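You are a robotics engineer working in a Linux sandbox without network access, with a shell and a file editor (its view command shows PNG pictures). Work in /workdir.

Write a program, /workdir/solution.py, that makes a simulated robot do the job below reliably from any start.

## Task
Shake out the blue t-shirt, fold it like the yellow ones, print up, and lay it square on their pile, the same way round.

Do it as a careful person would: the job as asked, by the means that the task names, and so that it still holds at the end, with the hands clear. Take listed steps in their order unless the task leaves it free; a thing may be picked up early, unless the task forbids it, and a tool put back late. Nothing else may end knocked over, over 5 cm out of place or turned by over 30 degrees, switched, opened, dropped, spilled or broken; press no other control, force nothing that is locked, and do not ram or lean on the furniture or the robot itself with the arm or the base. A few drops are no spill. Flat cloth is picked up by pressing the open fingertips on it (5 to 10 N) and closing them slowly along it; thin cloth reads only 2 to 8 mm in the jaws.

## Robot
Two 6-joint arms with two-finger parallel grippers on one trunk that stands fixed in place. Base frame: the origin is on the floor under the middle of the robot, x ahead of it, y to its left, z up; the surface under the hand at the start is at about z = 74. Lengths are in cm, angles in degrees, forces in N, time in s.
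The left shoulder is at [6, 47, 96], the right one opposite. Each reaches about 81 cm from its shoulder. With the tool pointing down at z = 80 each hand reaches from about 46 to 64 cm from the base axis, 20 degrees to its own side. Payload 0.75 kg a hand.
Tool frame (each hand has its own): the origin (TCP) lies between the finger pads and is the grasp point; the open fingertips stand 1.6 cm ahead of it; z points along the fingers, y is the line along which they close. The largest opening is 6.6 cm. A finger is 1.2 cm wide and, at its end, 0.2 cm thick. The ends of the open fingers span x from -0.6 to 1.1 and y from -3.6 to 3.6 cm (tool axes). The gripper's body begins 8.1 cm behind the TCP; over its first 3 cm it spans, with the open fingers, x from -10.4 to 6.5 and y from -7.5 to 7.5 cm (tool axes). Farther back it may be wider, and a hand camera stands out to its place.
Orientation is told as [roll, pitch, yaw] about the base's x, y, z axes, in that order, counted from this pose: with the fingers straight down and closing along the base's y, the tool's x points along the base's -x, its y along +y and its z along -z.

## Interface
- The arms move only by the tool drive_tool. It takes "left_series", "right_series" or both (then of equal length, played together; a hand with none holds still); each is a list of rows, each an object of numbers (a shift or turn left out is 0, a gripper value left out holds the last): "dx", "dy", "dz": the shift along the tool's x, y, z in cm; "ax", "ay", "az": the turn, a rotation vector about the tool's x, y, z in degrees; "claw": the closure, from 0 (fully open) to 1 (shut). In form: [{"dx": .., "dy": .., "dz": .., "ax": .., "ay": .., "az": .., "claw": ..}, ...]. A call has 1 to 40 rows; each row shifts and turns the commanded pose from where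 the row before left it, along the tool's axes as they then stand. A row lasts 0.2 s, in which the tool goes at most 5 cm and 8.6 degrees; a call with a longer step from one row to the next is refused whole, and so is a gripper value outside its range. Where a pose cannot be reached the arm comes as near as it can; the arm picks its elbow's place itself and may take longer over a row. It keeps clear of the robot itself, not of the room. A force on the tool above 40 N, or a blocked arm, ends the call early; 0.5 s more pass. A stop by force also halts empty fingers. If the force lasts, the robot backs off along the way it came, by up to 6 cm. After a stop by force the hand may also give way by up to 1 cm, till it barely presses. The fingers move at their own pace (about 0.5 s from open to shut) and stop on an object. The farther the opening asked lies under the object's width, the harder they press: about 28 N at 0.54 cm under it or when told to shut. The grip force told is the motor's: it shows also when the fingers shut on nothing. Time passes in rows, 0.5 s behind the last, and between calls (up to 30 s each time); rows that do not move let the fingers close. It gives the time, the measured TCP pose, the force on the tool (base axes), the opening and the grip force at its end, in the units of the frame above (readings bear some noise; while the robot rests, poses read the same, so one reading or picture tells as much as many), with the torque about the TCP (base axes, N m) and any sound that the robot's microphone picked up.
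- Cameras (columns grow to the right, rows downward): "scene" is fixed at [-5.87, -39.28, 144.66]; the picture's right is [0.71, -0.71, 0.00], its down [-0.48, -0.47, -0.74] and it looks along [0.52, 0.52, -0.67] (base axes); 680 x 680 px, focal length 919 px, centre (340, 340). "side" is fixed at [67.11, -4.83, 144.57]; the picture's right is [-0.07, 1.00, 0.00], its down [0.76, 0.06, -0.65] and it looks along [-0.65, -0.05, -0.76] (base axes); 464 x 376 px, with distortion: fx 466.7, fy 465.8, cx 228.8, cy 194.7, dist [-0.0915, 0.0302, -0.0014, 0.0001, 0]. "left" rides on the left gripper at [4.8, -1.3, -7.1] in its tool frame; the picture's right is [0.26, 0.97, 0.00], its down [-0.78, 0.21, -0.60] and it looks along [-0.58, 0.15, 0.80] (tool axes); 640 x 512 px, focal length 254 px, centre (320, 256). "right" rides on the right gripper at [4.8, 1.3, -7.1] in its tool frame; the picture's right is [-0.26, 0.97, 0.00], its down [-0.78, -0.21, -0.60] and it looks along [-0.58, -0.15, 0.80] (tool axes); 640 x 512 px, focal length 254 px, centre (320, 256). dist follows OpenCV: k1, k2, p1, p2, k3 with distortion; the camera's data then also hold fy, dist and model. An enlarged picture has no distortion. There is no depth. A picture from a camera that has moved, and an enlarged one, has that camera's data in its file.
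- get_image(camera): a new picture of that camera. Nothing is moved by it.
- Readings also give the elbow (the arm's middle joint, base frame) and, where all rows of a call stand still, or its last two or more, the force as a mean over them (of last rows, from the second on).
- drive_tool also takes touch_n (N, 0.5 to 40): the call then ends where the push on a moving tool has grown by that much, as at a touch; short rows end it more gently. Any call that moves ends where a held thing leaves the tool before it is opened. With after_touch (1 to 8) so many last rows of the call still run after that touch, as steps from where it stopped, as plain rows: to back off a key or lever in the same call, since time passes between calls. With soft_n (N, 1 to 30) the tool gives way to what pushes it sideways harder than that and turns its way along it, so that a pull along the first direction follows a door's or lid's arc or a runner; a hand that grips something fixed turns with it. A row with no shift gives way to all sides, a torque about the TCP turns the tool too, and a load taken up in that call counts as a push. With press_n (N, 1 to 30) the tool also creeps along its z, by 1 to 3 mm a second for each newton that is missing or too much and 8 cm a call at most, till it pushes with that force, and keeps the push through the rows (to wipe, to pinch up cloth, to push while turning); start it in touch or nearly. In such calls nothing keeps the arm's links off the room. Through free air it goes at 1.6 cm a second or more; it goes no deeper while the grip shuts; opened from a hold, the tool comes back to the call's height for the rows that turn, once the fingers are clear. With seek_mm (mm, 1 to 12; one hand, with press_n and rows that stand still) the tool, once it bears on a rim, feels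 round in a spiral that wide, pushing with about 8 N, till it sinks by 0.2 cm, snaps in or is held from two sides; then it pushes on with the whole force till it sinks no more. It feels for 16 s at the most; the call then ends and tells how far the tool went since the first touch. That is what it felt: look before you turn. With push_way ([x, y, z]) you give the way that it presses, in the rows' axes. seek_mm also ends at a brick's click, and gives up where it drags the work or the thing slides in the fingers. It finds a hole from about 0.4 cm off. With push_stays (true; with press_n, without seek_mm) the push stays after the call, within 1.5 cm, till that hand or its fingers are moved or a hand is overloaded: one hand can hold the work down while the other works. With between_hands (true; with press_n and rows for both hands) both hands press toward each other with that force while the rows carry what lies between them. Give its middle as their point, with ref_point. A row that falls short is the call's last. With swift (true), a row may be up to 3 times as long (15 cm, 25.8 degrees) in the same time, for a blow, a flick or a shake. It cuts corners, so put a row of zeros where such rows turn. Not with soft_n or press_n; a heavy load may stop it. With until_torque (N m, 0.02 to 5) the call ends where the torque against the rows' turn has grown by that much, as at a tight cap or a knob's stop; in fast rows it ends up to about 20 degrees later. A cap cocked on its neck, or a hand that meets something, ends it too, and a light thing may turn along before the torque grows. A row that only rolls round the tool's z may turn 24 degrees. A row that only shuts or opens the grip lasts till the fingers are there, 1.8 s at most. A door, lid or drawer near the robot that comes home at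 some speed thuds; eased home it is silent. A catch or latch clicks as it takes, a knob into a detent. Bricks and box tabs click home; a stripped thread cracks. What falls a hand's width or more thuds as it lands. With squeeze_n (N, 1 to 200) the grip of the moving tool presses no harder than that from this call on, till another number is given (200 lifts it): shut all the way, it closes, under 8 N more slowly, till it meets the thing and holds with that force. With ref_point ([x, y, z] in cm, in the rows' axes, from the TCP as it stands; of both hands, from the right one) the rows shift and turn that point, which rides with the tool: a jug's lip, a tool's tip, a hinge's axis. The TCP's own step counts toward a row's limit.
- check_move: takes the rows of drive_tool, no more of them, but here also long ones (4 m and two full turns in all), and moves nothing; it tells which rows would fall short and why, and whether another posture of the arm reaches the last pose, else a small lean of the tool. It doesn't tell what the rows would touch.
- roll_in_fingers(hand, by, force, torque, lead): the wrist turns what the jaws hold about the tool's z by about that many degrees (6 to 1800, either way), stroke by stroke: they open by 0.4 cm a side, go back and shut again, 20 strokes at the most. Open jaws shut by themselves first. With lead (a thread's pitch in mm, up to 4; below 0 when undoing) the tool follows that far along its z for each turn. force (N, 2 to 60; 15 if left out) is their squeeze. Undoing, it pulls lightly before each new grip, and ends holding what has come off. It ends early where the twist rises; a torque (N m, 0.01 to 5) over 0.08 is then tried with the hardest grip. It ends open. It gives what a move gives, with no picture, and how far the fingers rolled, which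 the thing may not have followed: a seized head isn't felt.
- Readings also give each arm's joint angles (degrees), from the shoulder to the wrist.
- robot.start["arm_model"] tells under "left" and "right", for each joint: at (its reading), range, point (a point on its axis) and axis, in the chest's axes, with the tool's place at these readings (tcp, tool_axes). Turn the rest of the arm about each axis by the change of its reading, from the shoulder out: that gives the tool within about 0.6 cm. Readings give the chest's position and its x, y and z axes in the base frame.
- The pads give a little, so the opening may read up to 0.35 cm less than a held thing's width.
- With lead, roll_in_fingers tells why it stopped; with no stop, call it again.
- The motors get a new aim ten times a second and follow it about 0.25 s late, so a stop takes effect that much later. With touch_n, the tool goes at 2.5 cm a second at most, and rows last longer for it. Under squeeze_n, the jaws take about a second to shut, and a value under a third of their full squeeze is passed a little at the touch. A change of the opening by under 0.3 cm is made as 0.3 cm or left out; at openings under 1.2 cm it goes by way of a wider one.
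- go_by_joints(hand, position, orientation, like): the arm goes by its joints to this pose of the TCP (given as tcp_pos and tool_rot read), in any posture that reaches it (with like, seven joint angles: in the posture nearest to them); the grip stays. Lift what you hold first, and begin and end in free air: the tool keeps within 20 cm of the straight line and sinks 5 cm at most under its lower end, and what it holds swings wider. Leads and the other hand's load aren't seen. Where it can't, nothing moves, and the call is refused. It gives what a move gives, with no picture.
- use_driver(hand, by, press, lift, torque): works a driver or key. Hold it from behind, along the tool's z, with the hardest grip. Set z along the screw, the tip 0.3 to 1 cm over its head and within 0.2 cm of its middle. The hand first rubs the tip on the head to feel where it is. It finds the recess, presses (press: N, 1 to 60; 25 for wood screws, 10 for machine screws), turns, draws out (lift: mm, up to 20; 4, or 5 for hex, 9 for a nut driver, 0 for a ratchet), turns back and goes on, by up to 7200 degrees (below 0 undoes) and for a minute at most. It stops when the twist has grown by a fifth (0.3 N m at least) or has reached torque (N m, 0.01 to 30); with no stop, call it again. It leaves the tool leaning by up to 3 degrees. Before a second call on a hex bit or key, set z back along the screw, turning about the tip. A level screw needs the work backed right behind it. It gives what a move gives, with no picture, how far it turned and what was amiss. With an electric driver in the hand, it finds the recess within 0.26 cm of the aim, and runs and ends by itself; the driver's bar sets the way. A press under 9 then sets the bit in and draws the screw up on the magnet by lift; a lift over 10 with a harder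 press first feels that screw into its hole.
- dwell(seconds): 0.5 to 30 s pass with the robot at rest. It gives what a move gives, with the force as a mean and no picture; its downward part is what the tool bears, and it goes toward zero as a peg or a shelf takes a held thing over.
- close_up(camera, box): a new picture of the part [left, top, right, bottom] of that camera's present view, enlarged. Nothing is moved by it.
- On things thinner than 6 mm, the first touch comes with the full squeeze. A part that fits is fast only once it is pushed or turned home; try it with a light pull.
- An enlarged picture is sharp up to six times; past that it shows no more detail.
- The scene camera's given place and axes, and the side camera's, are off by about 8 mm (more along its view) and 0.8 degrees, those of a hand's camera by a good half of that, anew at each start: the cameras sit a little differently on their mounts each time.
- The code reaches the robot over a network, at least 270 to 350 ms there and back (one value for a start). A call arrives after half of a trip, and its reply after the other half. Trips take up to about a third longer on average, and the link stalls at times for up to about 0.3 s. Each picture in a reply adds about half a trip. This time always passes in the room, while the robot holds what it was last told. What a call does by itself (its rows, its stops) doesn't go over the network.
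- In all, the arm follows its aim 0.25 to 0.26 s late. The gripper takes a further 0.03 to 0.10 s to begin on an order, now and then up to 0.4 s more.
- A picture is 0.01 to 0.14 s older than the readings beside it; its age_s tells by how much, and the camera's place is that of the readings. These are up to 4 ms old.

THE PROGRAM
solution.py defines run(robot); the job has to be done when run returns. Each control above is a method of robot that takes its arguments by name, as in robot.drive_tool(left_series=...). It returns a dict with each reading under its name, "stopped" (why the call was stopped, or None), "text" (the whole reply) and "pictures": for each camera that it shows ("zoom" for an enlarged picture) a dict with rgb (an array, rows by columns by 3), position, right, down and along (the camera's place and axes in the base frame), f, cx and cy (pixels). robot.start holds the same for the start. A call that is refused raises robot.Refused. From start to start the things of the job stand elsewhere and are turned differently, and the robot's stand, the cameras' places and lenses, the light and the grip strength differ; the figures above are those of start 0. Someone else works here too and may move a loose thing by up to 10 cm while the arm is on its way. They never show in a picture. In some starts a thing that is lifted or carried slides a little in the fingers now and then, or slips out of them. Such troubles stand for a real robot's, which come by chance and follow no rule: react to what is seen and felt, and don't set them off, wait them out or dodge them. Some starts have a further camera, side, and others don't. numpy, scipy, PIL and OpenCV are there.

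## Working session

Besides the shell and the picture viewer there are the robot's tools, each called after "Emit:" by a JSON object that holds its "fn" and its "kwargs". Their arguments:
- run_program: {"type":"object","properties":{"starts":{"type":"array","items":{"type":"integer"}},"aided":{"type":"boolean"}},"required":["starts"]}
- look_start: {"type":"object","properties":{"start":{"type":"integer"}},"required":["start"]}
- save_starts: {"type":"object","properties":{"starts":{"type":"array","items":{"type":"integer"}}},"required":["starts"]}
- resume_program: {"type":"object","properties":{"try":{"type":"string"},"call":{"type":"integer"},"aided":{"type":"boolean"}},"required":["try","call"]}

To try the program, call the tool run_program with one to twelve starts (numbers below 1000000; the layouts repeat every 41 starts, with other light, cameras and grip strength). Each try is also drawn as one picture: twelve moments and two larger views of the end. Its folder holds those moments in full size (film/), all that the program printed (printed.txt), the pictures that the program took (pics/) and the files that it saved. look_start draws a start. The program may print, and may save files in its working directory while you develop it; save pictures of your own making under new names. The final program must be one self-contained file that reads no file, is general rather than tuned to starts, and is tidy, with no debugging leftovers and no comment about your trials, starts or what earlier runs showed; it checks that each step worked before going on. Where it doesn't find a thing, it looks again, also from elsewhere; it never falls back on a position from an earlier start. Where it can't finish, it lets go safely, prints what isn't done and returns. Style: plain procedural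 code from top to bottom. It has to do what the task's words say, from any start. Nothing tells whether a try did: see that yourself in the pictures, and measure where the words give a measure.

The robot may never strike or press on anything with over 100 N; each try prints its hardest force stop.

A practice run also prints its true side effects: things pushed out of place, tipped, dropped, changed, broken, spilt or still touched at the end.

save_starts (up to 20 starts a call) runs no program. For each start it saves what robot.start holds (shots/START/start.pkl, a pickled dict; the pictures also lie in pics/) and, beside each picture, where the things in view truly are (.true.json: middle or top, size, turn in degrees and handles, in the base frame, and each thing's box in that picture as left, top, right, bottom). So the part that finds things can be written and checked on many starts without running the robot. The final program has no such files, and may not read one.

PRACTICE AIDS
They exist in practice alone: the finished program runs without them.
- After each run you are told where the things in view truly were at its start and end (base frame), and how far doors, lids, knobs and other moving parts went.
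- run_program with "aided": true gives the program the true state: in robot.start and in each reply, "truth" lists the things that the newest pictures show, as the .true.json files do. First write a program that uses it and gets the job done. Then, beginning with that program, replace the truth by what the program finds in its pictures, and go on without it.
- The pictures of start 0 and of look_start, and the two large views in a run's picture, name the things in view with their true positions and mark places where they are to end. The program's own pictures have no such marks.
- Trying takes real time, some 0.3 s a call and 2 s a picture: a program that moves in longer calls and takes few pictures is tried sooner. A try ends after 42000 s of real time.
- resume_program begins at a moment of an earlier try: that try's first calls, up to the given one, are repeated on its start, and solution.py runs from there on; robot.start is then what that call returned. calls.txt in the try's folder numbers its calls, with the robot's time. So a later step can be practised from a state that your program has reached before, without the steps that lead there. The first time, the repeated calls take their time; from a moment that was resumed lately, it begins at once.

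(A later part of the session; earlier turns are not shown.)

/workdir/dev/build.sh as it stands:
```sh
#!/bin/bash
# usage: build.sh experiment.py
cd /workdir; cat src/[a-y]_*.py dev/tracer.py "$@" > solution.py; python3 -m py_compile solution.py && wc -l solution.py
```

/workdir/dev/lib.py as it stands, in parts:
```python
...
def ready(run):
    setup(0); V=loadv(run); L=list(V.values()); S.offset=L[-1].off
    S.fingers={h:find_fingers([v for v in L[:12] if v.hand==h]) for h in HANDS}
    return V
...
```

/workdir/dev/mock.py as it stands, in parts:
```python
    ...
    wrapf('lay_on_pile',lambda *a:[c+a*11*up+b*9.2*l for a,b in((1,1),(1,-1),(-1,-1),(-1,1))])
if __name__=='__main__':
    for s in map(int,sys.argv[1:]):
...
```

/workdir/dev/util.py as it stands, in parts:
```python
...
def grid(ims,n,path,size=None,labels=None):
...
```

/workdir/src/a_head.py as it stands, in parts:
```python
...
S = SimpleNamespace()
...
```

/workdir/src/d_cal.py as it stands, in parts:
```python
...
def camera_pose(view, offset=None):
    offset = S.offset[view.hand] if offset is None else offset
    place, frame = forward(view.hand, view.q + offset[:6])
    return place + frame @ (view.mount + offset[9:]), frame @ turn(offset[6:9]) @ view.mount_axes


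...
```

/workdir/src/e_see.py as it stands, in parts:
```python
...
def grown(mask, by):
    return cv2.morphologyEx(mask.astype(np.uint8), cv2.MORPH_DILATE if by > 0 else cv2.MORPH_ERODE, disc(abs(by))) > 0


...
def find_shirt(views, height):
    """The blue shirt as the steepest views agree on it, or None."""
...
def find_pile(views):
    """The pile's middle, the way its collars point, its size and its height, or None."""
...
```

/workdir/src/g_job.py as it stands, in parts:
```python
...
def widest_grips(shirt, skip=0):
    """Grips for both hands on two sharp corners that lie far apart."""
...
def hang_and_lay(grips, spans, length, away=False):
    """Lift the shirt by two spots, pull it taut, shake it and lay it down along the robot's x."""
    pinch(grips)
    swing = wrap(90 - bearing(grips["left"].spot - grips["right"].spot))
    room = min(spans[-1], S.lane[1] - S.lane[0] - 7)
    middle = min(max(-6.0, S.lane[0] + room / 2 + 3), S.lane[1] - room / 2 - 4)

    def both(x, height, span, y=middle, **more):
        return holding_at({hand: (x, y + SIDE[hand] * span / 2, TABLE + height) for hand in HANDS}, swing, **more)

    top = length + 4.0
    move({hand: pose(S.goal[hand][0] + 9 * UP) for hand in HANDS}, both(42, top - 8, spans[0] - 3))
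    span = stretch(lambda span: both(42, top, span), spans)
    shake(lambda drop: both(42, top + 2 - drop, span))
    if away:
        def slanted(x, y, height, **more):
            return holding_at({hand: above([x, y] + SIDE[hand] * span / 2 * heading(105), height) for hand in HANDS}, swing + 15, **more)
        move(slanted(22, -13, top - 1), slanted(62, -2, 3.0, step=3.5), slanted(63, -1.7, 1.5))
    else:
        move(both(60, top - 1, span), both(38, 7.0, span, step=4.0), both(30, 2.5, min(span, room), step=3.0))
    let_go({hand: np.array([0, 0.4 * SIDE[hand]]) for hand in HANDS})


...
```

```bash
cd /workdir; grep -h "^side\|MISHAP" /tmp/mock_start0/trace.txt | sed 's/np.float64//g'; grep -n "away" dev/mock.py | cut -c1-200
```

```text
side [60.64 14.  ] [26.02 13.68] [-0.49  0.87] 75.21 [(-33.25140207288782, 20.482491096104276), None]
MISHAP no grip within reach
59:        if k.get('away'): return [np.array([64.7,-1.2])-u*mod.heading(15)+v*mod.heading(105) for u,v in full]
```

```bash
cd /workdir; sed -i "s/np.array(\[64.7,-1.2\])-u\*mod.heading(15)+v\*mod.heading(105)/np.array([67.2,-3.2])-u*mod.heading(10)+v*mod.heading(100)/" dev/mock.py; sed -i 's/heading(105), height) for hand in HANDS}, swing + 15/heading(100), height) for hand in HANDS}, swing + 10/; s/move(slanted(22, -13, top - 1), slanted(62, -2, 3.0, step=3.5), slanted(63, -1.7, 1.5))/move(slanted(22, -11, top - 1), slanted(64, -3.8, 3.0, step=3.5), slanted(65.5, -3.5, 1.5))/' src/g_job.py; dev/build.sh dev/e4.py;  python3 dev/mock.py 0 13 18 22 2>&1 | cut -c1-200 | tail; grep -h "^side\|MISHAP" /tmp/mock_start0/trace.txt | sed 's/np.float64//g'
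cd dev; cat > t10.py <<'E'
from lib import *
for s in [0,2,4,6,10,11,13,15,17,18,19,27]:
    V=list(ready(f'005_start{s}').values()); S.pile=find_pile(V[:12:2]); S.pile.zone=grown(S.pile.mask,2.0)
    g=widest_grips(find_shirt(V[:16],0.3)); own=np.array([t for t in V[12].truth if 'blue' in t['name']][0]['own_corners'])[:,:2]
    print(s,g['left'].spot-own[3],g['right'].spot-own[2],[(round(x.yaw),round(x.cost)) for x in g.values()])
E
python3 t10.py
```

```text
998 solution.py
0 ok 215.1
13 ok 212.3
18 ok 215.7
22 ok 210.1
side [64.36 12.46] [29.93 15.05] [-0.43  0.9 ] 80.08 [(-36.08575882085404, 32.58421674469342), (35.52485457891942, 34.93571811123027)]
0 [ 0.24 -0.14] [0.61 0.75] [(13, 4), (-24, 5)]
2 [ 0.71 -0.43] [0.3 1.3] [(25, 5), (-1, 5)]
4 [-0.53 -0.03] [-0.5   1.17] [(14, 4), (-9, 4)]
6 [-0.7  -0.01] [-0.4   1.26] [(8, 3), (-28, 5)]
10 [ 0.15 -0.64] [-0.2   1.09] [(35, 41), (19, 5)]
11 [ 0.7  -0.04] [0.63 1.2 ] [(34, 5), (6, 5)]
13 [-0.26 -0.13] [0.18 1.2 ] [(17, 4), (-19, 5)]
15 [-0.28  0.13] [0.22 1.46] [(-1, 24), (-9, 4)]
17 [0.08 0.17] [-0.24  1.91] [(45, 5), (20, 4)]
18 [-0.19  0.05] [-0.18  1.8 ] [(23, 4), (-7, 5)]
19 [ 0.18 -0.43] [-0.13  1.1 ] [(36, 5), (0, 5)]
27 [ 0.92 -0.63] [0.88 0.6 ] [(7, 3), (-18, 4)]
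```

Emit:
{"fn": "run_program", "kwargs": {"starts": [0,13,18,22,2,4,6,10,11,17,19,27]}}

```text
start 0: the program ran to its end; ended at 68 s after 40 calls; force stops 0; side effects: none; picture: runs/006_start0/film.png
truly, at the start (base frame, cm): blue t-shirt middle [36.7, -9.7, 77.2], its own corners (two of the hem, then the upper outer ends) [[29.1, -7.5, 74.1], [36.2, -9.2, 74.1], [38.1, -20.7, 74.1], [34.0, -0.6, 74.1]], the middle of its top edge [43.9, -14.6, 74.5], 21% lying open; checked napkin middle [40.2, -43.4, 76.5], its own corners [[38.0, -43.2, 75.2], [38.1, -31.9, 74.4], [40.0, -54.7, 77.2], [36.7, -49.5, 74.0]], 19% lying open; folded yellow t-shirt middle [45.3, 36.2, 77.1], turned -76.0 degrees; folded yellow t-shirt middle [46.6, 36.3, 75.0], turned -79.0 degrees
truly, at the end (base frame, cm): blue t-shirt middle [36.7, -9.7, 77.2], its own corners (two of the hem, then the upper outer ends) [[29.1, -7.5, 74.1], [36.2, -9.2, 74.1], [38.1, -20.7, 74.1], [34.0, -0.6, 74.1]], the middle of its top edge [43.9, -14.6, 74.5], 21% lying open; folded yellow t-shirt middle [45.3, 36.2, 77.1], turned -76.0 degrees; folded yellow t-shirt middle [46.6, 36.3, 75.0], turned -79.0 degrees
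stop: an arm fell short

start 13: the program ran to its end; ended at 242 s after 117 calls; force stops 0; side effects: none; picture: runs/006_start13/film.png
truly, at the start (base frame, cm): blue t-shirt middle [37.8, -5.6, 77.2], its own corners (two of the hem, then the upper outer ends) [[30.0, -3.7, 74.1], [37.2, -5.0, 74.1], [39.6, -16.5, 74.1], [34.7, 3.4, 74.1]], the middle of its top edge [45.1, -10.2, 74.5], 20% lying open; checked napkin middle [40.2, -43.4, 76.5], its own corners [[38.0, -43.2, 75.2], [38.1, -31.9, 74.4], [40.0, -54.7, 77.2], [36.7, -49.5, 74.0]], 19% lying open; folded yellow t-shirt middle [45.6, 32.0, 77.1], turned -86.0 degrees; folded yellow t-shirt middle [46.9, 31.5, 75.0], turned -89.0 degrees
truly, at the end (base frame, cm): blue t-shirt middle [44.3, 29.1, 79.6], its own corners (two of the hem, then the upper outer ends) [[49.2, 31.2, 78.3], [52.2, 18.9, 74.7], [50.6, 17.9, 75.6], [38.8, 33.0, 80.6]], the middle of its top edge [46.9, 33.8, 80.3], 24% lying open; folded yellow t-shirt middle [45.6, 32.0, 77.1], turned -86.0 degrees; folded yellow t-shirt middle [46.9, 31.5, 75.0], turned -89.0 degrees
stop: the left hand cannot reach [45. 39. 83.]

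start 18: the program ran to its end; ended at 233 s after 117 calls; force stops 0; side effects: none; picture: runs/006_start18/film.png
truly, at the start (base frame, cm): blue t-shirt middle [38.3, -9.4, 77.2], its own corners (two of the hem, then the upper outer ends) [[30.3, -9.3, 74.1], [37.6, -9.0, 74.1], [42.5, -19.6, 74.1], [33.3, -1.3, 74.1]], the middle of its top edge [46.5, -12.2, 74.5], 21% lying open; checked napkin middle [40.2, -43.4, 76.5], its own corners [[38.0, -43.2, 75.2], [38.1, -31.9, 74.4], [40.0, -54.7, 77.2], [36.7, -49.5, 74.0]], 19% lying open
truly, at the end (base frame, cm): blue t-shirt middle [40.0, 38.2, 79.9], its own corners (two of the hem, then the upper outer ends) [[53.2, 39.3, 78.3], [37.7, 31.4, 78.3], [38.9, 36.4, 84.5], [35.1, 43.6, 79.0]], the middle of its top edge [45.1, 39.2, 79.6], 24% lying open; folded yellow t-shirt middle [45.5, 38.2, 77.1], turned -85.0 degrees; folded yellow t-shirt middle [46.8, 37.8, 75.0], turned -87.0 degrees

start 22: the program ran to its end; ended at 95 s after 50 calls; force stops 0; side effects: none; picture: runs/006_start22/film.png
truly, at the start (base frame, cm): blue t-shirt middle [41.0, -4.7, 77.2], its own corners (two of the hem, then the upper outer ends) [[33.2, -6.3, 74.1], [40.2, -4.5, 74.1], [47.3, -13.8, 74.1], [34.4, 2.1, 74.1]], the middle of its top edge [49.6, -5.7, 74.5], 21% lying open; folded yellow t-shirt middle [45.4, 32.9, 77.1], turned -92.0 degrees; folded yellow t-shirt middle [46.4, 31.8, 75.0], turned -95.0 degrees; checked napkin middle [40.2, -43.4, 76.5], its own corners [[38.0, -43.2, 75.2], [38.1, -31.9, 74.4], [40.0, -54.7, 77.2], [36.7, -49.5, 74.0]], 19% lying open
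truly, at the end (base frame, cm): blue t-shirt middle [40.1, -15.4, 75.3], its own corners (two of the hem, then the upper outer ends) [[35.8, 6.9, 74.2], [60.1, -8.7, 74.2], [45.8, -31.1, 74.1], [36.2, -8.6, 75.8]], the middle of its top edge [33.2, -25.6, 75.1], 53% lying open; folded yellow t-shirt middle [45.4, 32.9, 77.1], turned -92.0 degrees; folded yellow t-shirt middle [46.4, 31.8, 75.0], turned -95.0 degrees
stop: no hem

start 2: the program ran to its end; ended at 204 s after 102 calls; force stops 0; side effects: none; picture: runs/006_start2/film.png
truly, at the start (base frame, cm): blue t-shirt middle [32.6, -12.5, 77.2], its own corners (two of the hem, then the upper outer ends) [[24.7, -13.2, 74.1], [31.9, -12.1, 74.1], [37.9, -22.1, 74.1], [26.8, -5.0, 74.1]], the middle of its top edge [41.0, -14.4, 74.5], 20% lying open; folded yellow t-shirt middle [40.9, 21.7, 77.1], turned -80.0 degrees; folded yellow t-shirt middle [42.2, 21.8, 75.0], turned -83.0 degrees; checked napkin middle [35.2, -48.4, 76.5], its own corners [[33.0, -48.2, 75.2], [33.1, -36.9, 74.4], [35.0, -59.7, 77.2], [31.7, -54.5, 74.0]], 19% lying open
truly, at the end (base frame, cm): blue t-shirt middle [41.1, 14.9, 78.4], its own corners (two of the hem, then the upper outer ends) [[37.9, 10.1, 74.7], [47.0, 9.7, 74.3], [49.3, 5.7, 75.0], [42.1, 18.7, 78.2]], the middle of its top edge [45.3, 20.2, 79.8], 29% lying open; folded yellow t-shirt middle [40.9, 21.8, 77.1], turned -80.0 degrees; folded yellow t-shirt middle [42.2, 21.8, 75.0], turned -83.0 degrees

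start 4: the program crashed; ended at 58 s after 34 calls; force stops 1, the hardest at 40 N; side effects: none; picture: runs/006_start4/film.png
truly, at the start (base frame, cm): blue t-shirt middle [32.5, -3.9, 77.2], its own corners (two of the hem, then the upper outer ends) [[24.6, -3.2, 74.1], [31.9, -3.5, 74.1], [36.0, -14.4, 74.1], [28.2, 4.5, 74.1]], the middle of its top edge [40.5, -7.4, 74.5], 21% lying open; checked napkin middle [35.2, -43.4, 76.5], its own corners [[33.0, -43.2, 75.2], [33.1, -31.9, 74.4], [35.0, -54.7, 77.2], [31.7, -49.5, 74.0]], 19% lying open; folded yellow t-shirt middle [41.5, 29.5, 77.1], turned -115.0 degrees; folded yellow t-shirt middle [42.0, 28.9, 75.0], turned -117.0 degrees
truly, at the end (base frame, cm): blue t-shirt middle [32.9, -4.2, 76.5], its own corners (two of the hem, then the upper outer ends) [[24.6, -3.4, 74.1], [32.1, -4.0, 74.1], [36.1, -14.8, 74.1], [28.2, 3.9, 74.1]], the middle of its top edge [40.7, -8.5, 74.5], 21% lying open; folded yellow t-shirt middle [41.5, 29.5, 77.1], turned -115.0 degrees; folded yellow t-shirt middle [42.0, 28.9, 75.0], turned -117.0 degrees
Traceback (most recent call last):
  File "solution.py", line 972, in twice
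    try: return step(see_shirt(views if n==0 else None,height),n)
                ~~~~^^^^^^^^^^^^^^^^^^^^^^^^^^^^^^^^^^^^^^^^^^^^^
  File "solution.py", line 987, in <lambda>
    twice(lambda s,n: hang_and_lay(widest_grips(s),(32,36,40,43),34),views=views)
                      ~~~~~~~~~~~~^^^^^^^^^^^^^^^^^^^^^^^^^^^^^^^^^^
  File "solution.py", line 764, in hang_and_lay
    pinch(grips)
    ~~~~~^^^^^^^
  File "solution.py", line 660, in pinch
    move(leg(-press, 0.0, rows=4), leg(-press + 0.2, 0.0))
    ~~~~^^^^^^^^^^^^^^^^^^^^^^^^^^^^^^^^^^^^^^^^^^^^^^^^^^
  File "solution.py", line 231, in move
    raise Mishap(S.reading["stopped"] or "an arm fell short")
<run_path>.Mishap: stopped in row 5 (left hand): the force on the tool passed its limit at 40 N (the readings are from after the stop) (hand on the other arm); the commanded pose is now the measured one

During handling of the above exception, another exception occurred:

Traceback (most recent call last):
  File "solution.py", line 987, in run
    twice(lambda s,n: hang_and_lay(widest_grips(s),(32,36,40,43),34),views=views)
    ~~~~~^^^^^^^^^^^^^^^^^^^^^^^^^^^^^^^^^^^^^^^^^^^^^^^^^^^^^^^^^^^^^^^^^^^^^^^^
  File "solution.py", line 974, in twice
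    trace('MISHAP',e); recover()
                       ~~~~~~~^^
  File "solution.py", line 969, in recover
    move({h:pose(S.goal[h][0]+6*UP*(S.goal[h][0][2]<100))}); anchor(h)
                                                             ~~~~~~^^^
  File "solution.py", line 242, in anchor
    S.reading = S.robot.go_by_joints(hand=hand, position=S.aim[hand][0].tolist(), orientation=angles.tolist(),
                ~~~~~~~~~~~~~~~~~~~~^^^^^^^^^^^^^^^^^^^^^^^^^^^^^^^^^^^^^^^^^^^^^^^^^^^^^^^^^^^^^^^^^^^^^^^^^^
Refused: it found no way there; nothing moved

start 6: the program ran to its end; ended at 75 s after 48 calls; force stops 0; side effects: none; picture: runs/006_start6/film.png
truly, at the start (base frame, cm): blue t-shirt middle [37.4, -13.9, 77.2], its own corners (two of the hem, then the upper outer ends) [[29.9, -11.4, 74.1], [36.9, -13.4, 74.1], [38.3, -24.9, 74.1], [35.2, -4.8, 74.1]], the middle of its top edge [44.4, -19.2, 74.5], 20% lying open; checked napkin middle [40.2, -53.4, 76.5], its own corners [[38.0, -53.2, 75.2], [38.1, -41.9, 74.4], [40.0, -64.7, 77.2], [36.7, -59.5, 74.0]], 19% lying open; folded yellow t-shirt middle [45.4, 25.1, 77.1], turned -89.0 degrees; folded yellow t-shirt middle [46.5, 24.3, 75.0], turned -91.0 degrees
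truly, at the end (base frame, cm): blue t-shirt middle [42.8, -9.0, 75.9], its own corners (two of the hem, then the upper outer ends) [[42.2, 3.1, 74.2], [42.1, -22.9, 74.6], [41.9, -30.7, 74.1], [44.0, 13.4, 74.1]], the middle of its top edge [45.7, -8.4, 75.4], 29% lying open; folded yellow t-shirt middle [45.4, 25.1, 77.1], turned -89.0 degrees; folded yellow t-shirt middle [46.5, 24.3, 75.0], turned -91.0 degrees
stop: an arm fell short

start 10: the program ran to its end; ended at 147 s after 80 calls; force stops 0; side effects: none; picture: runs/006_start10/film.png
truly, at the start (base frame, cm): blue t-shirt middle [32.0, -12.2, 77.2], its own corners (two of the hem, then the upper outer ends) [[24.8, -15.5, 74.1], [31.3, -12.1, 74.1], [40.2, -19.6, 74.1], [24.1, -7.1, 74.1]], the middle of its top edge [40.7, -11.3, 74.5], 20% lying open; folded yellow t-shirt middle [40.7, 26.5, 77.1], turned -100.0 degrees; folded yellow t-shirt middle [41.6, 25.1, 75.0], turned -102.0 degrees; checked napkin middle [35.2, -48.4, 76.5], its own corners [[33.0, -48.2, 75.2], [33.1, -36.9, 74.4], [35.0, -59.7, 77.2], [31.7, -54.5, 74.0]], 19% lying open
truly, at the end (base frame, cm): blue t-shirt middle [37.4, -10.1, 75.3], its own corners (two of the hem, then the upper outer ends) [[37.6, 8.7, 75.1], [49.1, 7.0, 74.2], [43.6, -24.2, 74.1], [36.0, -19.4, 77.6]], the middle of its top edge [36.7, -13.4, 75.1], 42% lying open; folded yellow t-shirt middle [40.7, 26.5, 77.1], turned -100.0 degrees; folded yellow t-shirt middle [41.6, 25.1, 75.0], turned -102.0 degrees
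stop: an arm fell short

start 11: the program ran to its end; ended at 205 s after 102 calls; force stops 0; side effects: none; picture: runs/006_start11/film.png
truly, at the start (base frame, cm): blue t-shirt middle [39.2, -10.8, 77.2], its own corners (two of the hem, then the upper outer ends) [[31.4, -12.3, 74.1], [38.5, -10.6, 74.1], [45.3, -20.0, 74.1], [32.8, -3.9, 74.1]], the middle of its top edge [47.8, -12.1, 74.5], 21% lying open; folded yellow t-shirt middle [45.4, 30.3, 77.1], turned -84.0 degrees; folded yellow t-shirt middle [46.7, 30.0, 75.0], turned -87.0 degrees; checked napkin middle [40.2, -43.4, 76.5], its own corners [[38.0, -43.2, 75.2], [38.1, -31.9, 74.4], [40.0, -54.7, 77.2], [36.7, -49.5, 74.0]], 19% lying open
truly, at the end (base frame, cm): blue t-shirt middle [37.6, 27.3, 78.1], its own corners (two of the hem, then the upper outer ends) [[50.6, 33.4, 78.5], [50.0, 33.1, 79.4], [31.2, 21.2, 77.5], [28.9, 21.3, 74.9]], the middle of its top edge [32.6, 22.5, 75.2], 31% lying open; folded yellow t-shirt middle [45.4, 30.3, 77.1], turned -84.0 degrees; folded yellow t-shirt middle [46.7, 30.0, 75.0], turned -87.0 degrees

start 17: the program ran to its end; ended at 208 s after 102 calls; force stops 0; side effects: none; picture: runs/006_start17/film.png
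truly, at the start (base frame, cm): blue t-shirt middle [37.8, -1.2, 77.2], its own corners (two of the hem, then the upper outer ends) [[30.2, -3.5, 74.1], [37.0, -1.0, 74.1], [44.9, -9.6, 74.1], [30.6, 4.9, 74.1]], the middle of its top edge [46.4, -1.4, 74.5], 21% lying open; folded yellow t-shirt middle [45.7, 29.7, 77.1], turned -75.0 degrees; folded yellow t-shirt middle [47.0, 29.9, 75.0], turned -78.0 degrees; checked napkin middle [40.2, -43.4, 76.5], its own corners [[38.0, -43.2, 75.2], [38.1, -31.9, 74.4], [40.0, -54.7, 77.2], [36.7, -49.5, 74.0]], 19% lying open
truly, at the end (base frame, cm): blue t-shirt middle [46.4, 24.8, 78.9], its own corners (two of the hem, then the upper outer ends) [[52.1, 26.7, 78.3], [44.5, 18.4, 74.2], [51.1, 8.3, 74.9], [50.2, 21.4, 79.1]], the middle of its top edge [41.4, 19.2, 78.3], 30% lying open; folded yellow t-shirt middle [45.7, 29.7, 77.1], turned -75.0 degrees; folded yellow t-shirt middle [47.0, 29.9, 75.0], turned -78.0 degrees

start 19: the program ran to its end; ended at 202 s after 102 calls; force stops 0; side effects: none; picture: runs/006_start19/film.png
truly, at the start (base frame, cm): blue t-shirt middle [36.6, -10.3, 77.2], its own corners (two of the hem, then the upper outer ends) [[28.7, -11.1, 74.1], [35.9, -9.9, 74.1], [41.9, -19.9, 74.1], [30.7, -2.8, 74.1]], the middle of its top edge [45.0, -12.1, 74.5], 20% lying open; checked napkin middle [40.2, -43.4, 76.5], its own corners [[38.0, -43.2, 75.2], [38.1, -31.9, 74.4], [40.0, -54.7, 77.2], [36.7, -49.5, 74.0]], 19% lying open; folded yellow t-shirt middle [45.9, 31.1, 77.1], turned -78.0 degrees; folded yellow t-shirt middle [47.3, 31.2, 75.0], turned -81.0 degrees
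truly, at the end (base frame, cm): blue t-shirt middle [41.4, 25.9, 78.4], its own corners (two of the hem, then the upper outer ends) [[35.5, 20.5, 75.1], [40.7, 9.3, 75.0], [43.3, 18.6, 74.4], [49.0, 32.7, 78.7]], the middle of its top edge [47.3, 28.8, 80.1], 28% lying open; folded yellow t-shirt middle [45.9, 31.1, 77.1], turned -78.0 degrees; folded yellow t-shirt middle [47.3, 31.2, 75.0], turned -81.0 degrees

start 27: the program ran to its end; ended at 74 s after 48 calls; force stops 0; side effects: none; picture: runs/006_start27/film.png
truly, at the start (base frame, cm): blue t-shirt middle [35.8, -11.8, 77.2], its own corners (two of the hem, then the upper outer ends) [[28.1, -9.8, 74.1], [35.2, -11.3, 74.1], [37.5, -22.7, 74.1], [32.9, -2.8, 74.1]], the middle of its top edge [43.1, -16.5, 74.5], 21% lying open; folded yellow t-shirt middle [40.4, 28.8, 77.1], turned -88.0 degrees; folded yellow t-shirt middle [41.5, 28.1, 75.0], turned -91.0 degrees; checked napkin middle [35.2, -48.4, 76.5], its own corners [[33.0, -48.2, 75.2], [33.1, -36.9, 74.4], [35.0, -59.7, 77.2], [31.7, -54.5, 74.0]], 19% lying open
truly, at the end (base frame, cm): blue t-shirt middle [42.4, -10.5, 75.7], its own corners (two of the hem, then the upper outer ends) [[39.9, 3.3, 74.1], [39.4, -24.3, 74.1], [44.1, -34.1, 74.7], [43.7, 11.7, 74.1]], the middle of its top edge [51.4, -11.2, 74.2], 36% lying open; folded yellow t-shirt middle [40.4, 28.8, 77.1], turned -88.0 degrees; folded yellow t-shirt middle [41.5, 28.1, 75.0], turned -91.0 degrees
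stop: an arm fell short
```

```bash
cd /workdir; cat > dev/sheet.py <<'E'
import sys,glob,cv2,numpy as np
from util import grid
# sheet.py RUN out pattern size cols starts...
run,out,pat,size,cols=sys.argv[1:6]; ims=[];lab=[]; cols=int(cols)
for s in sys.argv[6:]:
    fs=sorted(glob.glob(f'/workdir/runs/{run}_start{s}/{pat}'))[-cols:] if pat[0]!='^' else sorted(glob.glob(f'/workdir/runs/{run}_start{s}/{pat[1:]}'))[:cols]
    for f in fs: ims.append(cv2.imread(f)[...,::-1].copy()); lab.append(s+':'+f.split('/')[-1][1:-4])
    while len(ims)%cols: ims.append(np.zeros_like(ims[0])); lab.append('')
grid(ims,cols,f'/workdir/v/{out}.jpg',size=int(size),labels=lab)
E
cd dev; python3 sheet.py 006 a 'i*seen.jpg' 330 6 13 18 22 2 10 11 17 19; for s in 0 6 27 10 4; do echo == $s; grep -B3 "MISHAP" ../runs/006_start$s/trace.txt | cut -c1-260 | head -8; done
```

```text
== 0
      l goal [ 42.8 -10.3  78.8] err [ 1.5  4.3 13.1] tilt 33 F [-6.5, 12.6, -1.8] w 3.80
      r goal [ 30.4 -12.   79.1] err [ 2.9 -1.8 14.3] tilt 3 F [2.9, -5.6, 3.6] w 4.00
      !! left hand out of reach, approached as far as the arm can row 19 (row 19: the arm would meet the other arm; short by 0.6 cm and 2.0 degrees)
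MISHAP an arm fell short
== 6
      l goal [ 41.7  10.7 115.5] err [ 0.8 -0.6 -1.9] tilt 12 F [-1.4, 2.0, -1.9] w 0.22
      r goal [ 42.  -32.6 115.6] err [ 0.1  0.2 -1. ] tilt 1 F [-6.0, -1.5, -4.6] w 0.25
      !! left hand out of reach, approached as far as the arm can row 4 (row 4: the arm is stretched; short by 1.2 cm and 2.0 degrees)
MISHAP an arm fell short
== 27
      l goal [ 41.8  14.  115.6] err [ 0.5 -0.5 -1.1] tilt 7 F [-4.4, 4.1, -3.3] w 0.22
      r goal [ 42.  -29.2 115.6] err [-0.5  0.2 -0.3] tilt 1 F [-6.8, -2.7, -5.3] w 0.24
      !! left hand out of reach, approached as far as the arm can row 2 (row 2: joint 5 at its end (1 is at the shoulder); short by 0.7 cm and 0.0 degrees)
MISHAP an arm fell short
== 10
      l goal [49.8  5.7 96. ] err [ 0.3  0.  -2.6] tilt 7 F [-4.2, 4.0, -0.9] w 6.61
      r goal [ 44.5 -20.6  96. ] err [-0.7 -0.  -2.7] tilt 3 F [-0.5, 0.4, -3.6] w 6.55
      !! left hand out of reach, approached as far as the arm can row 9 (row 9: the arm is stretched; short by 1.1 cm and 1.0 degrees)
MISHAP an arm fell short
== 4
#29 move 5 real 435 t 51.3 stopped in row 5 (left hand): the force on the tool passed its limit at 40 N (the readings are from after the stop) (hand on the other arm); the commanded pose is now the measured one
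      l goal [25.7  1.8 75.2] err [-0.4  0.   0.8] tilt 19 F [1.2, -2.0, 5.1] w 0.32
      r goal [38.2 -3.4 75.3] err [ 2.4 -1.6  0.8] tilt 2 F [3.4, 2.4, 5.6] w 0.32
MISHAP stopped in row 5 (left hand): the force on the tool passed its limit at 40 N (the readings are from after the stop) (hand on the other arm); the commanded pose is now the measured one
```

View /workdir/v/a.jpg

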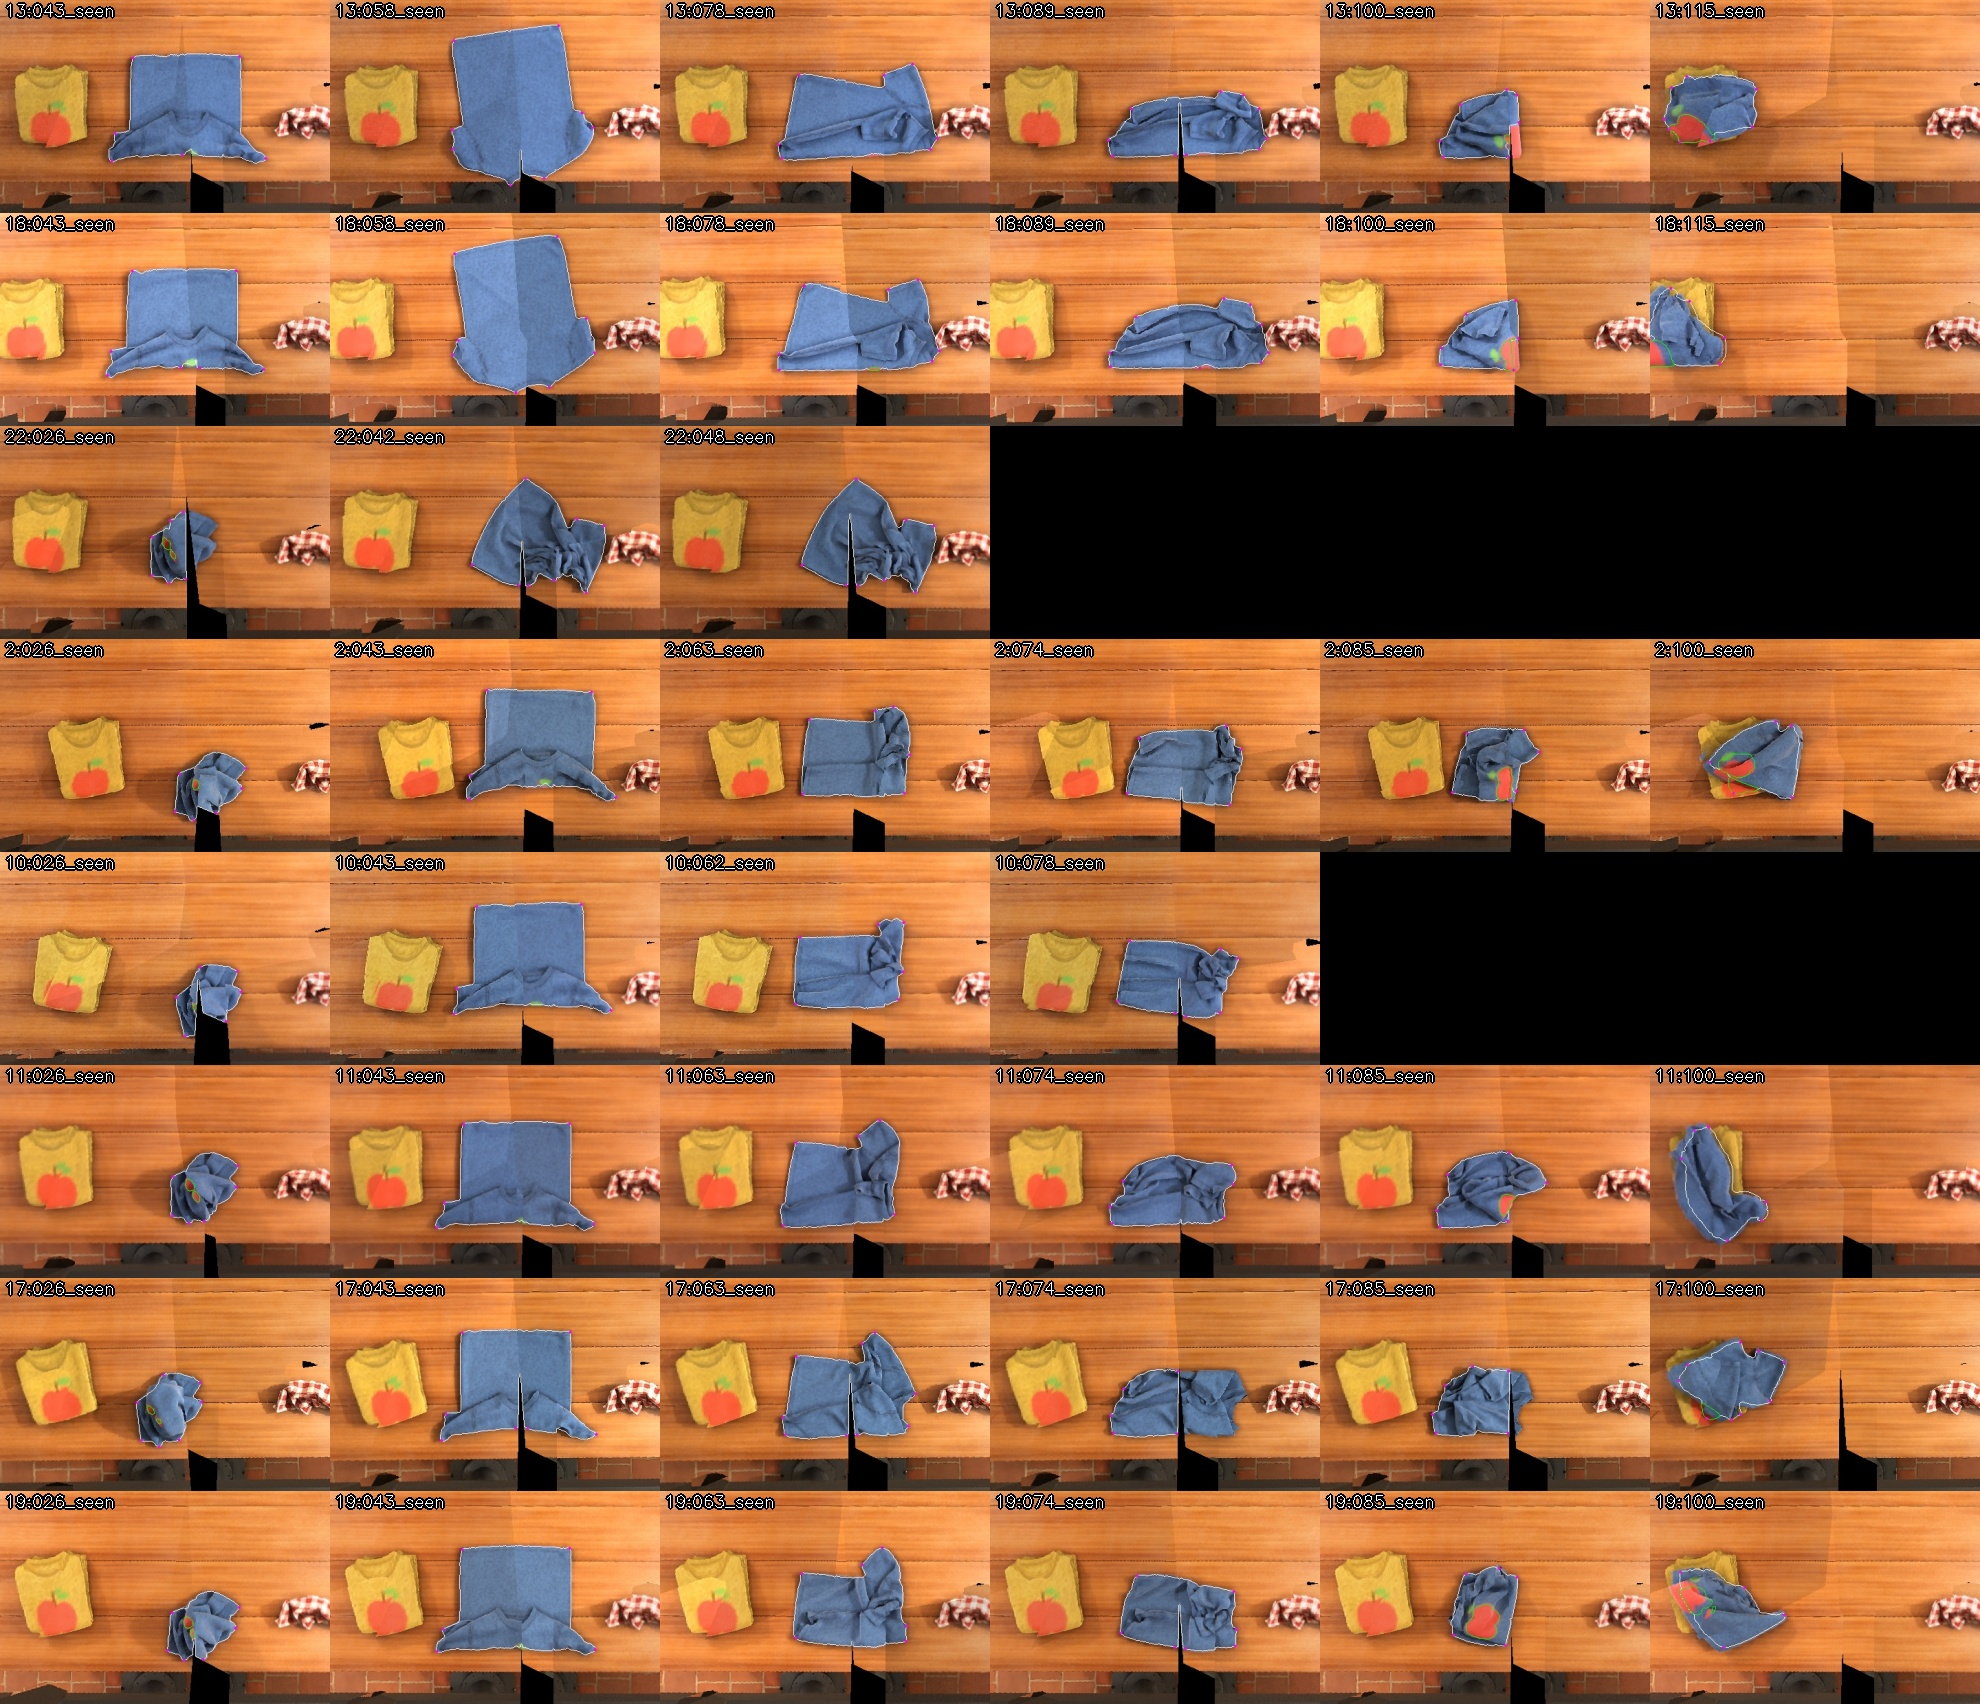

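```bash
cd /workdir/dev; cat > big.py <<'E'
from lib import *
import lib
def groups(run):
    V=ready(run); ks=[int(os.path.basename(f)[1:4]) for f in sorted(glob.glob(f'/workdir/runs/{run}/i*seen.jpg'))]
    return {k:[V[j] for j in sorted(V) if j<=k][-int(os.environ.get('NV',4)):] for k in ks}
def hi(views,box,s=10,z=74.3,ticks=True):
    X,Y=np.mgrid[box[1]:box[0]:-1/s,box[3]:box[2]:-1/s]; best=np.full(X.shape,999.); im=np.zeros(X.shape+(3,),np.uint8)
    for v in views:
        C,R=camera_pose(v); r=(np.dstack([X,Y,0*X+z])-C)@R; px=(v.f*r[...,:2]/np.maximum(r[...,2:],1e-3)+v.centre).astype(np.float32).clip(-9,9999)
        a=cv2.remap(v.rgb,px,None,cv2.INTER_CUBIC); ok=cv2.remap((~S.fingers[v.hand]).astype(np.uint8),px,None,0)>0
        sl=np.where(ok,np.hypot(X-C[0],Y-C[1])/(C[2]-z),999); im[sl<best]=a[sl<best]; best=np.minimum(best,sl)
    if ticks:
        for x in range(-100,100,10):
            if box[0]<x<box[1]: cv2.putText(im,'-%d'%x,(0,int((box[1]-x)*s)+4),0,.4,(255,255,255))
            if box[2]<x<box[3]: cv2.putText(im,'|%d'%x,(int((box[3]-x)*s)-1,im.shape[0]-4),0,.4,(255,255,255))
    return im
if __name__=='__main__':
    # big.py out scale cols box run:idx,idx ...
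    out,s,cols=sys.argv[1],float(sys.argv[2]),int(sys.argv[3]); box=eval(sys.argv[4]); ims=[];lab=[]
    for a in sys.argv[5:]:
        run,idx=a.split(':'); r,st=run.split('_'); G=groups(f'{r}_start{st}'); ks=list(G)
        for i in idx.split(','):
            if -len(ks)<=int(i)<len(ks): ims.append(hi(G[ks[int(i)]],box,s)); lab.append(f'{st}:{ks[int(i)]}')
            else: ims.append(np.zeros((4,4,3),np.uint8)); lab.append('')
    grid(ims,cols,f'/workdir/v/{out}.jpg',labels=lab)
E
python3 big.py a 9.5 3 '(18,72,-38,26)' 006_13:2,3,4 006_18:2,3,4; grep -h "^side\|^far\|^half\|^span\|^package" ../runs/006_start{13,18}/trace.txt | sed 's/np.float64//g' | cut -c1-150; python3 sheet.py 006 b 'i*[gd].jpg' 400 3 13 18 2 19
```

```text
span 32 31.17 3.50
span 36 34.60 14.10
span 40 38.98 9.40
span 43 41.63 5.80
span 27 26.28 7.70
span 29.50 29.05 -1.30
side [64.06 11.72] [27.17  8.95] [-0.82  0.57] 81.86 [(-41.418010095346546, 32.40630477135147), (55.20815371392908, 9.008373278643898)]
span 29 28.96 -3.39
span 31.50 30.55 1.74
span 34 33.12 1.59
far [30.55 -9.32] -176.05 42.75 [53.83  7.63] [ 57.11 -25.66] [(-50.40549349414681, 9.995142545734488), (70.0486877661431, 2.657626451909241)]
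half 16.47 [ 40.78 -31.28] [37.81 10.62] 42.00
package 17.44 [37.89 10.34] [ 40.42 -10.01] 20.50
span 32 31.15 4.60
span 36 34.58 16.30
span 40 38.84 -0.40
span 43 41.70 -1.00
span 27 25.69 -2.30
span 29.50 28.73 3.90
side [64.04 11.61] [27.22  6.08] [-0.83  0.56] 80.68 [(-36.07109749851739, 32.61612675911637), (55.9269752143054, 5.985248159265286)]
span 29 28.56 -2.20
span 31.50 30.62 1.28
span 34 33.13 -2.71
far [30.23 -5.76] -179.08 39.00 [54.7   6.03] [ 56.5  -27.27] [(-52.047558037054785, 13.076798202612176), (68.73089340236261, 2.5914521138132454)]
half 17.89 [ 41.45 -31.46] [38.65 10.65] 42.20
package 17.48 [38.48 10.65] [41.04 -9.89] 20.70
```

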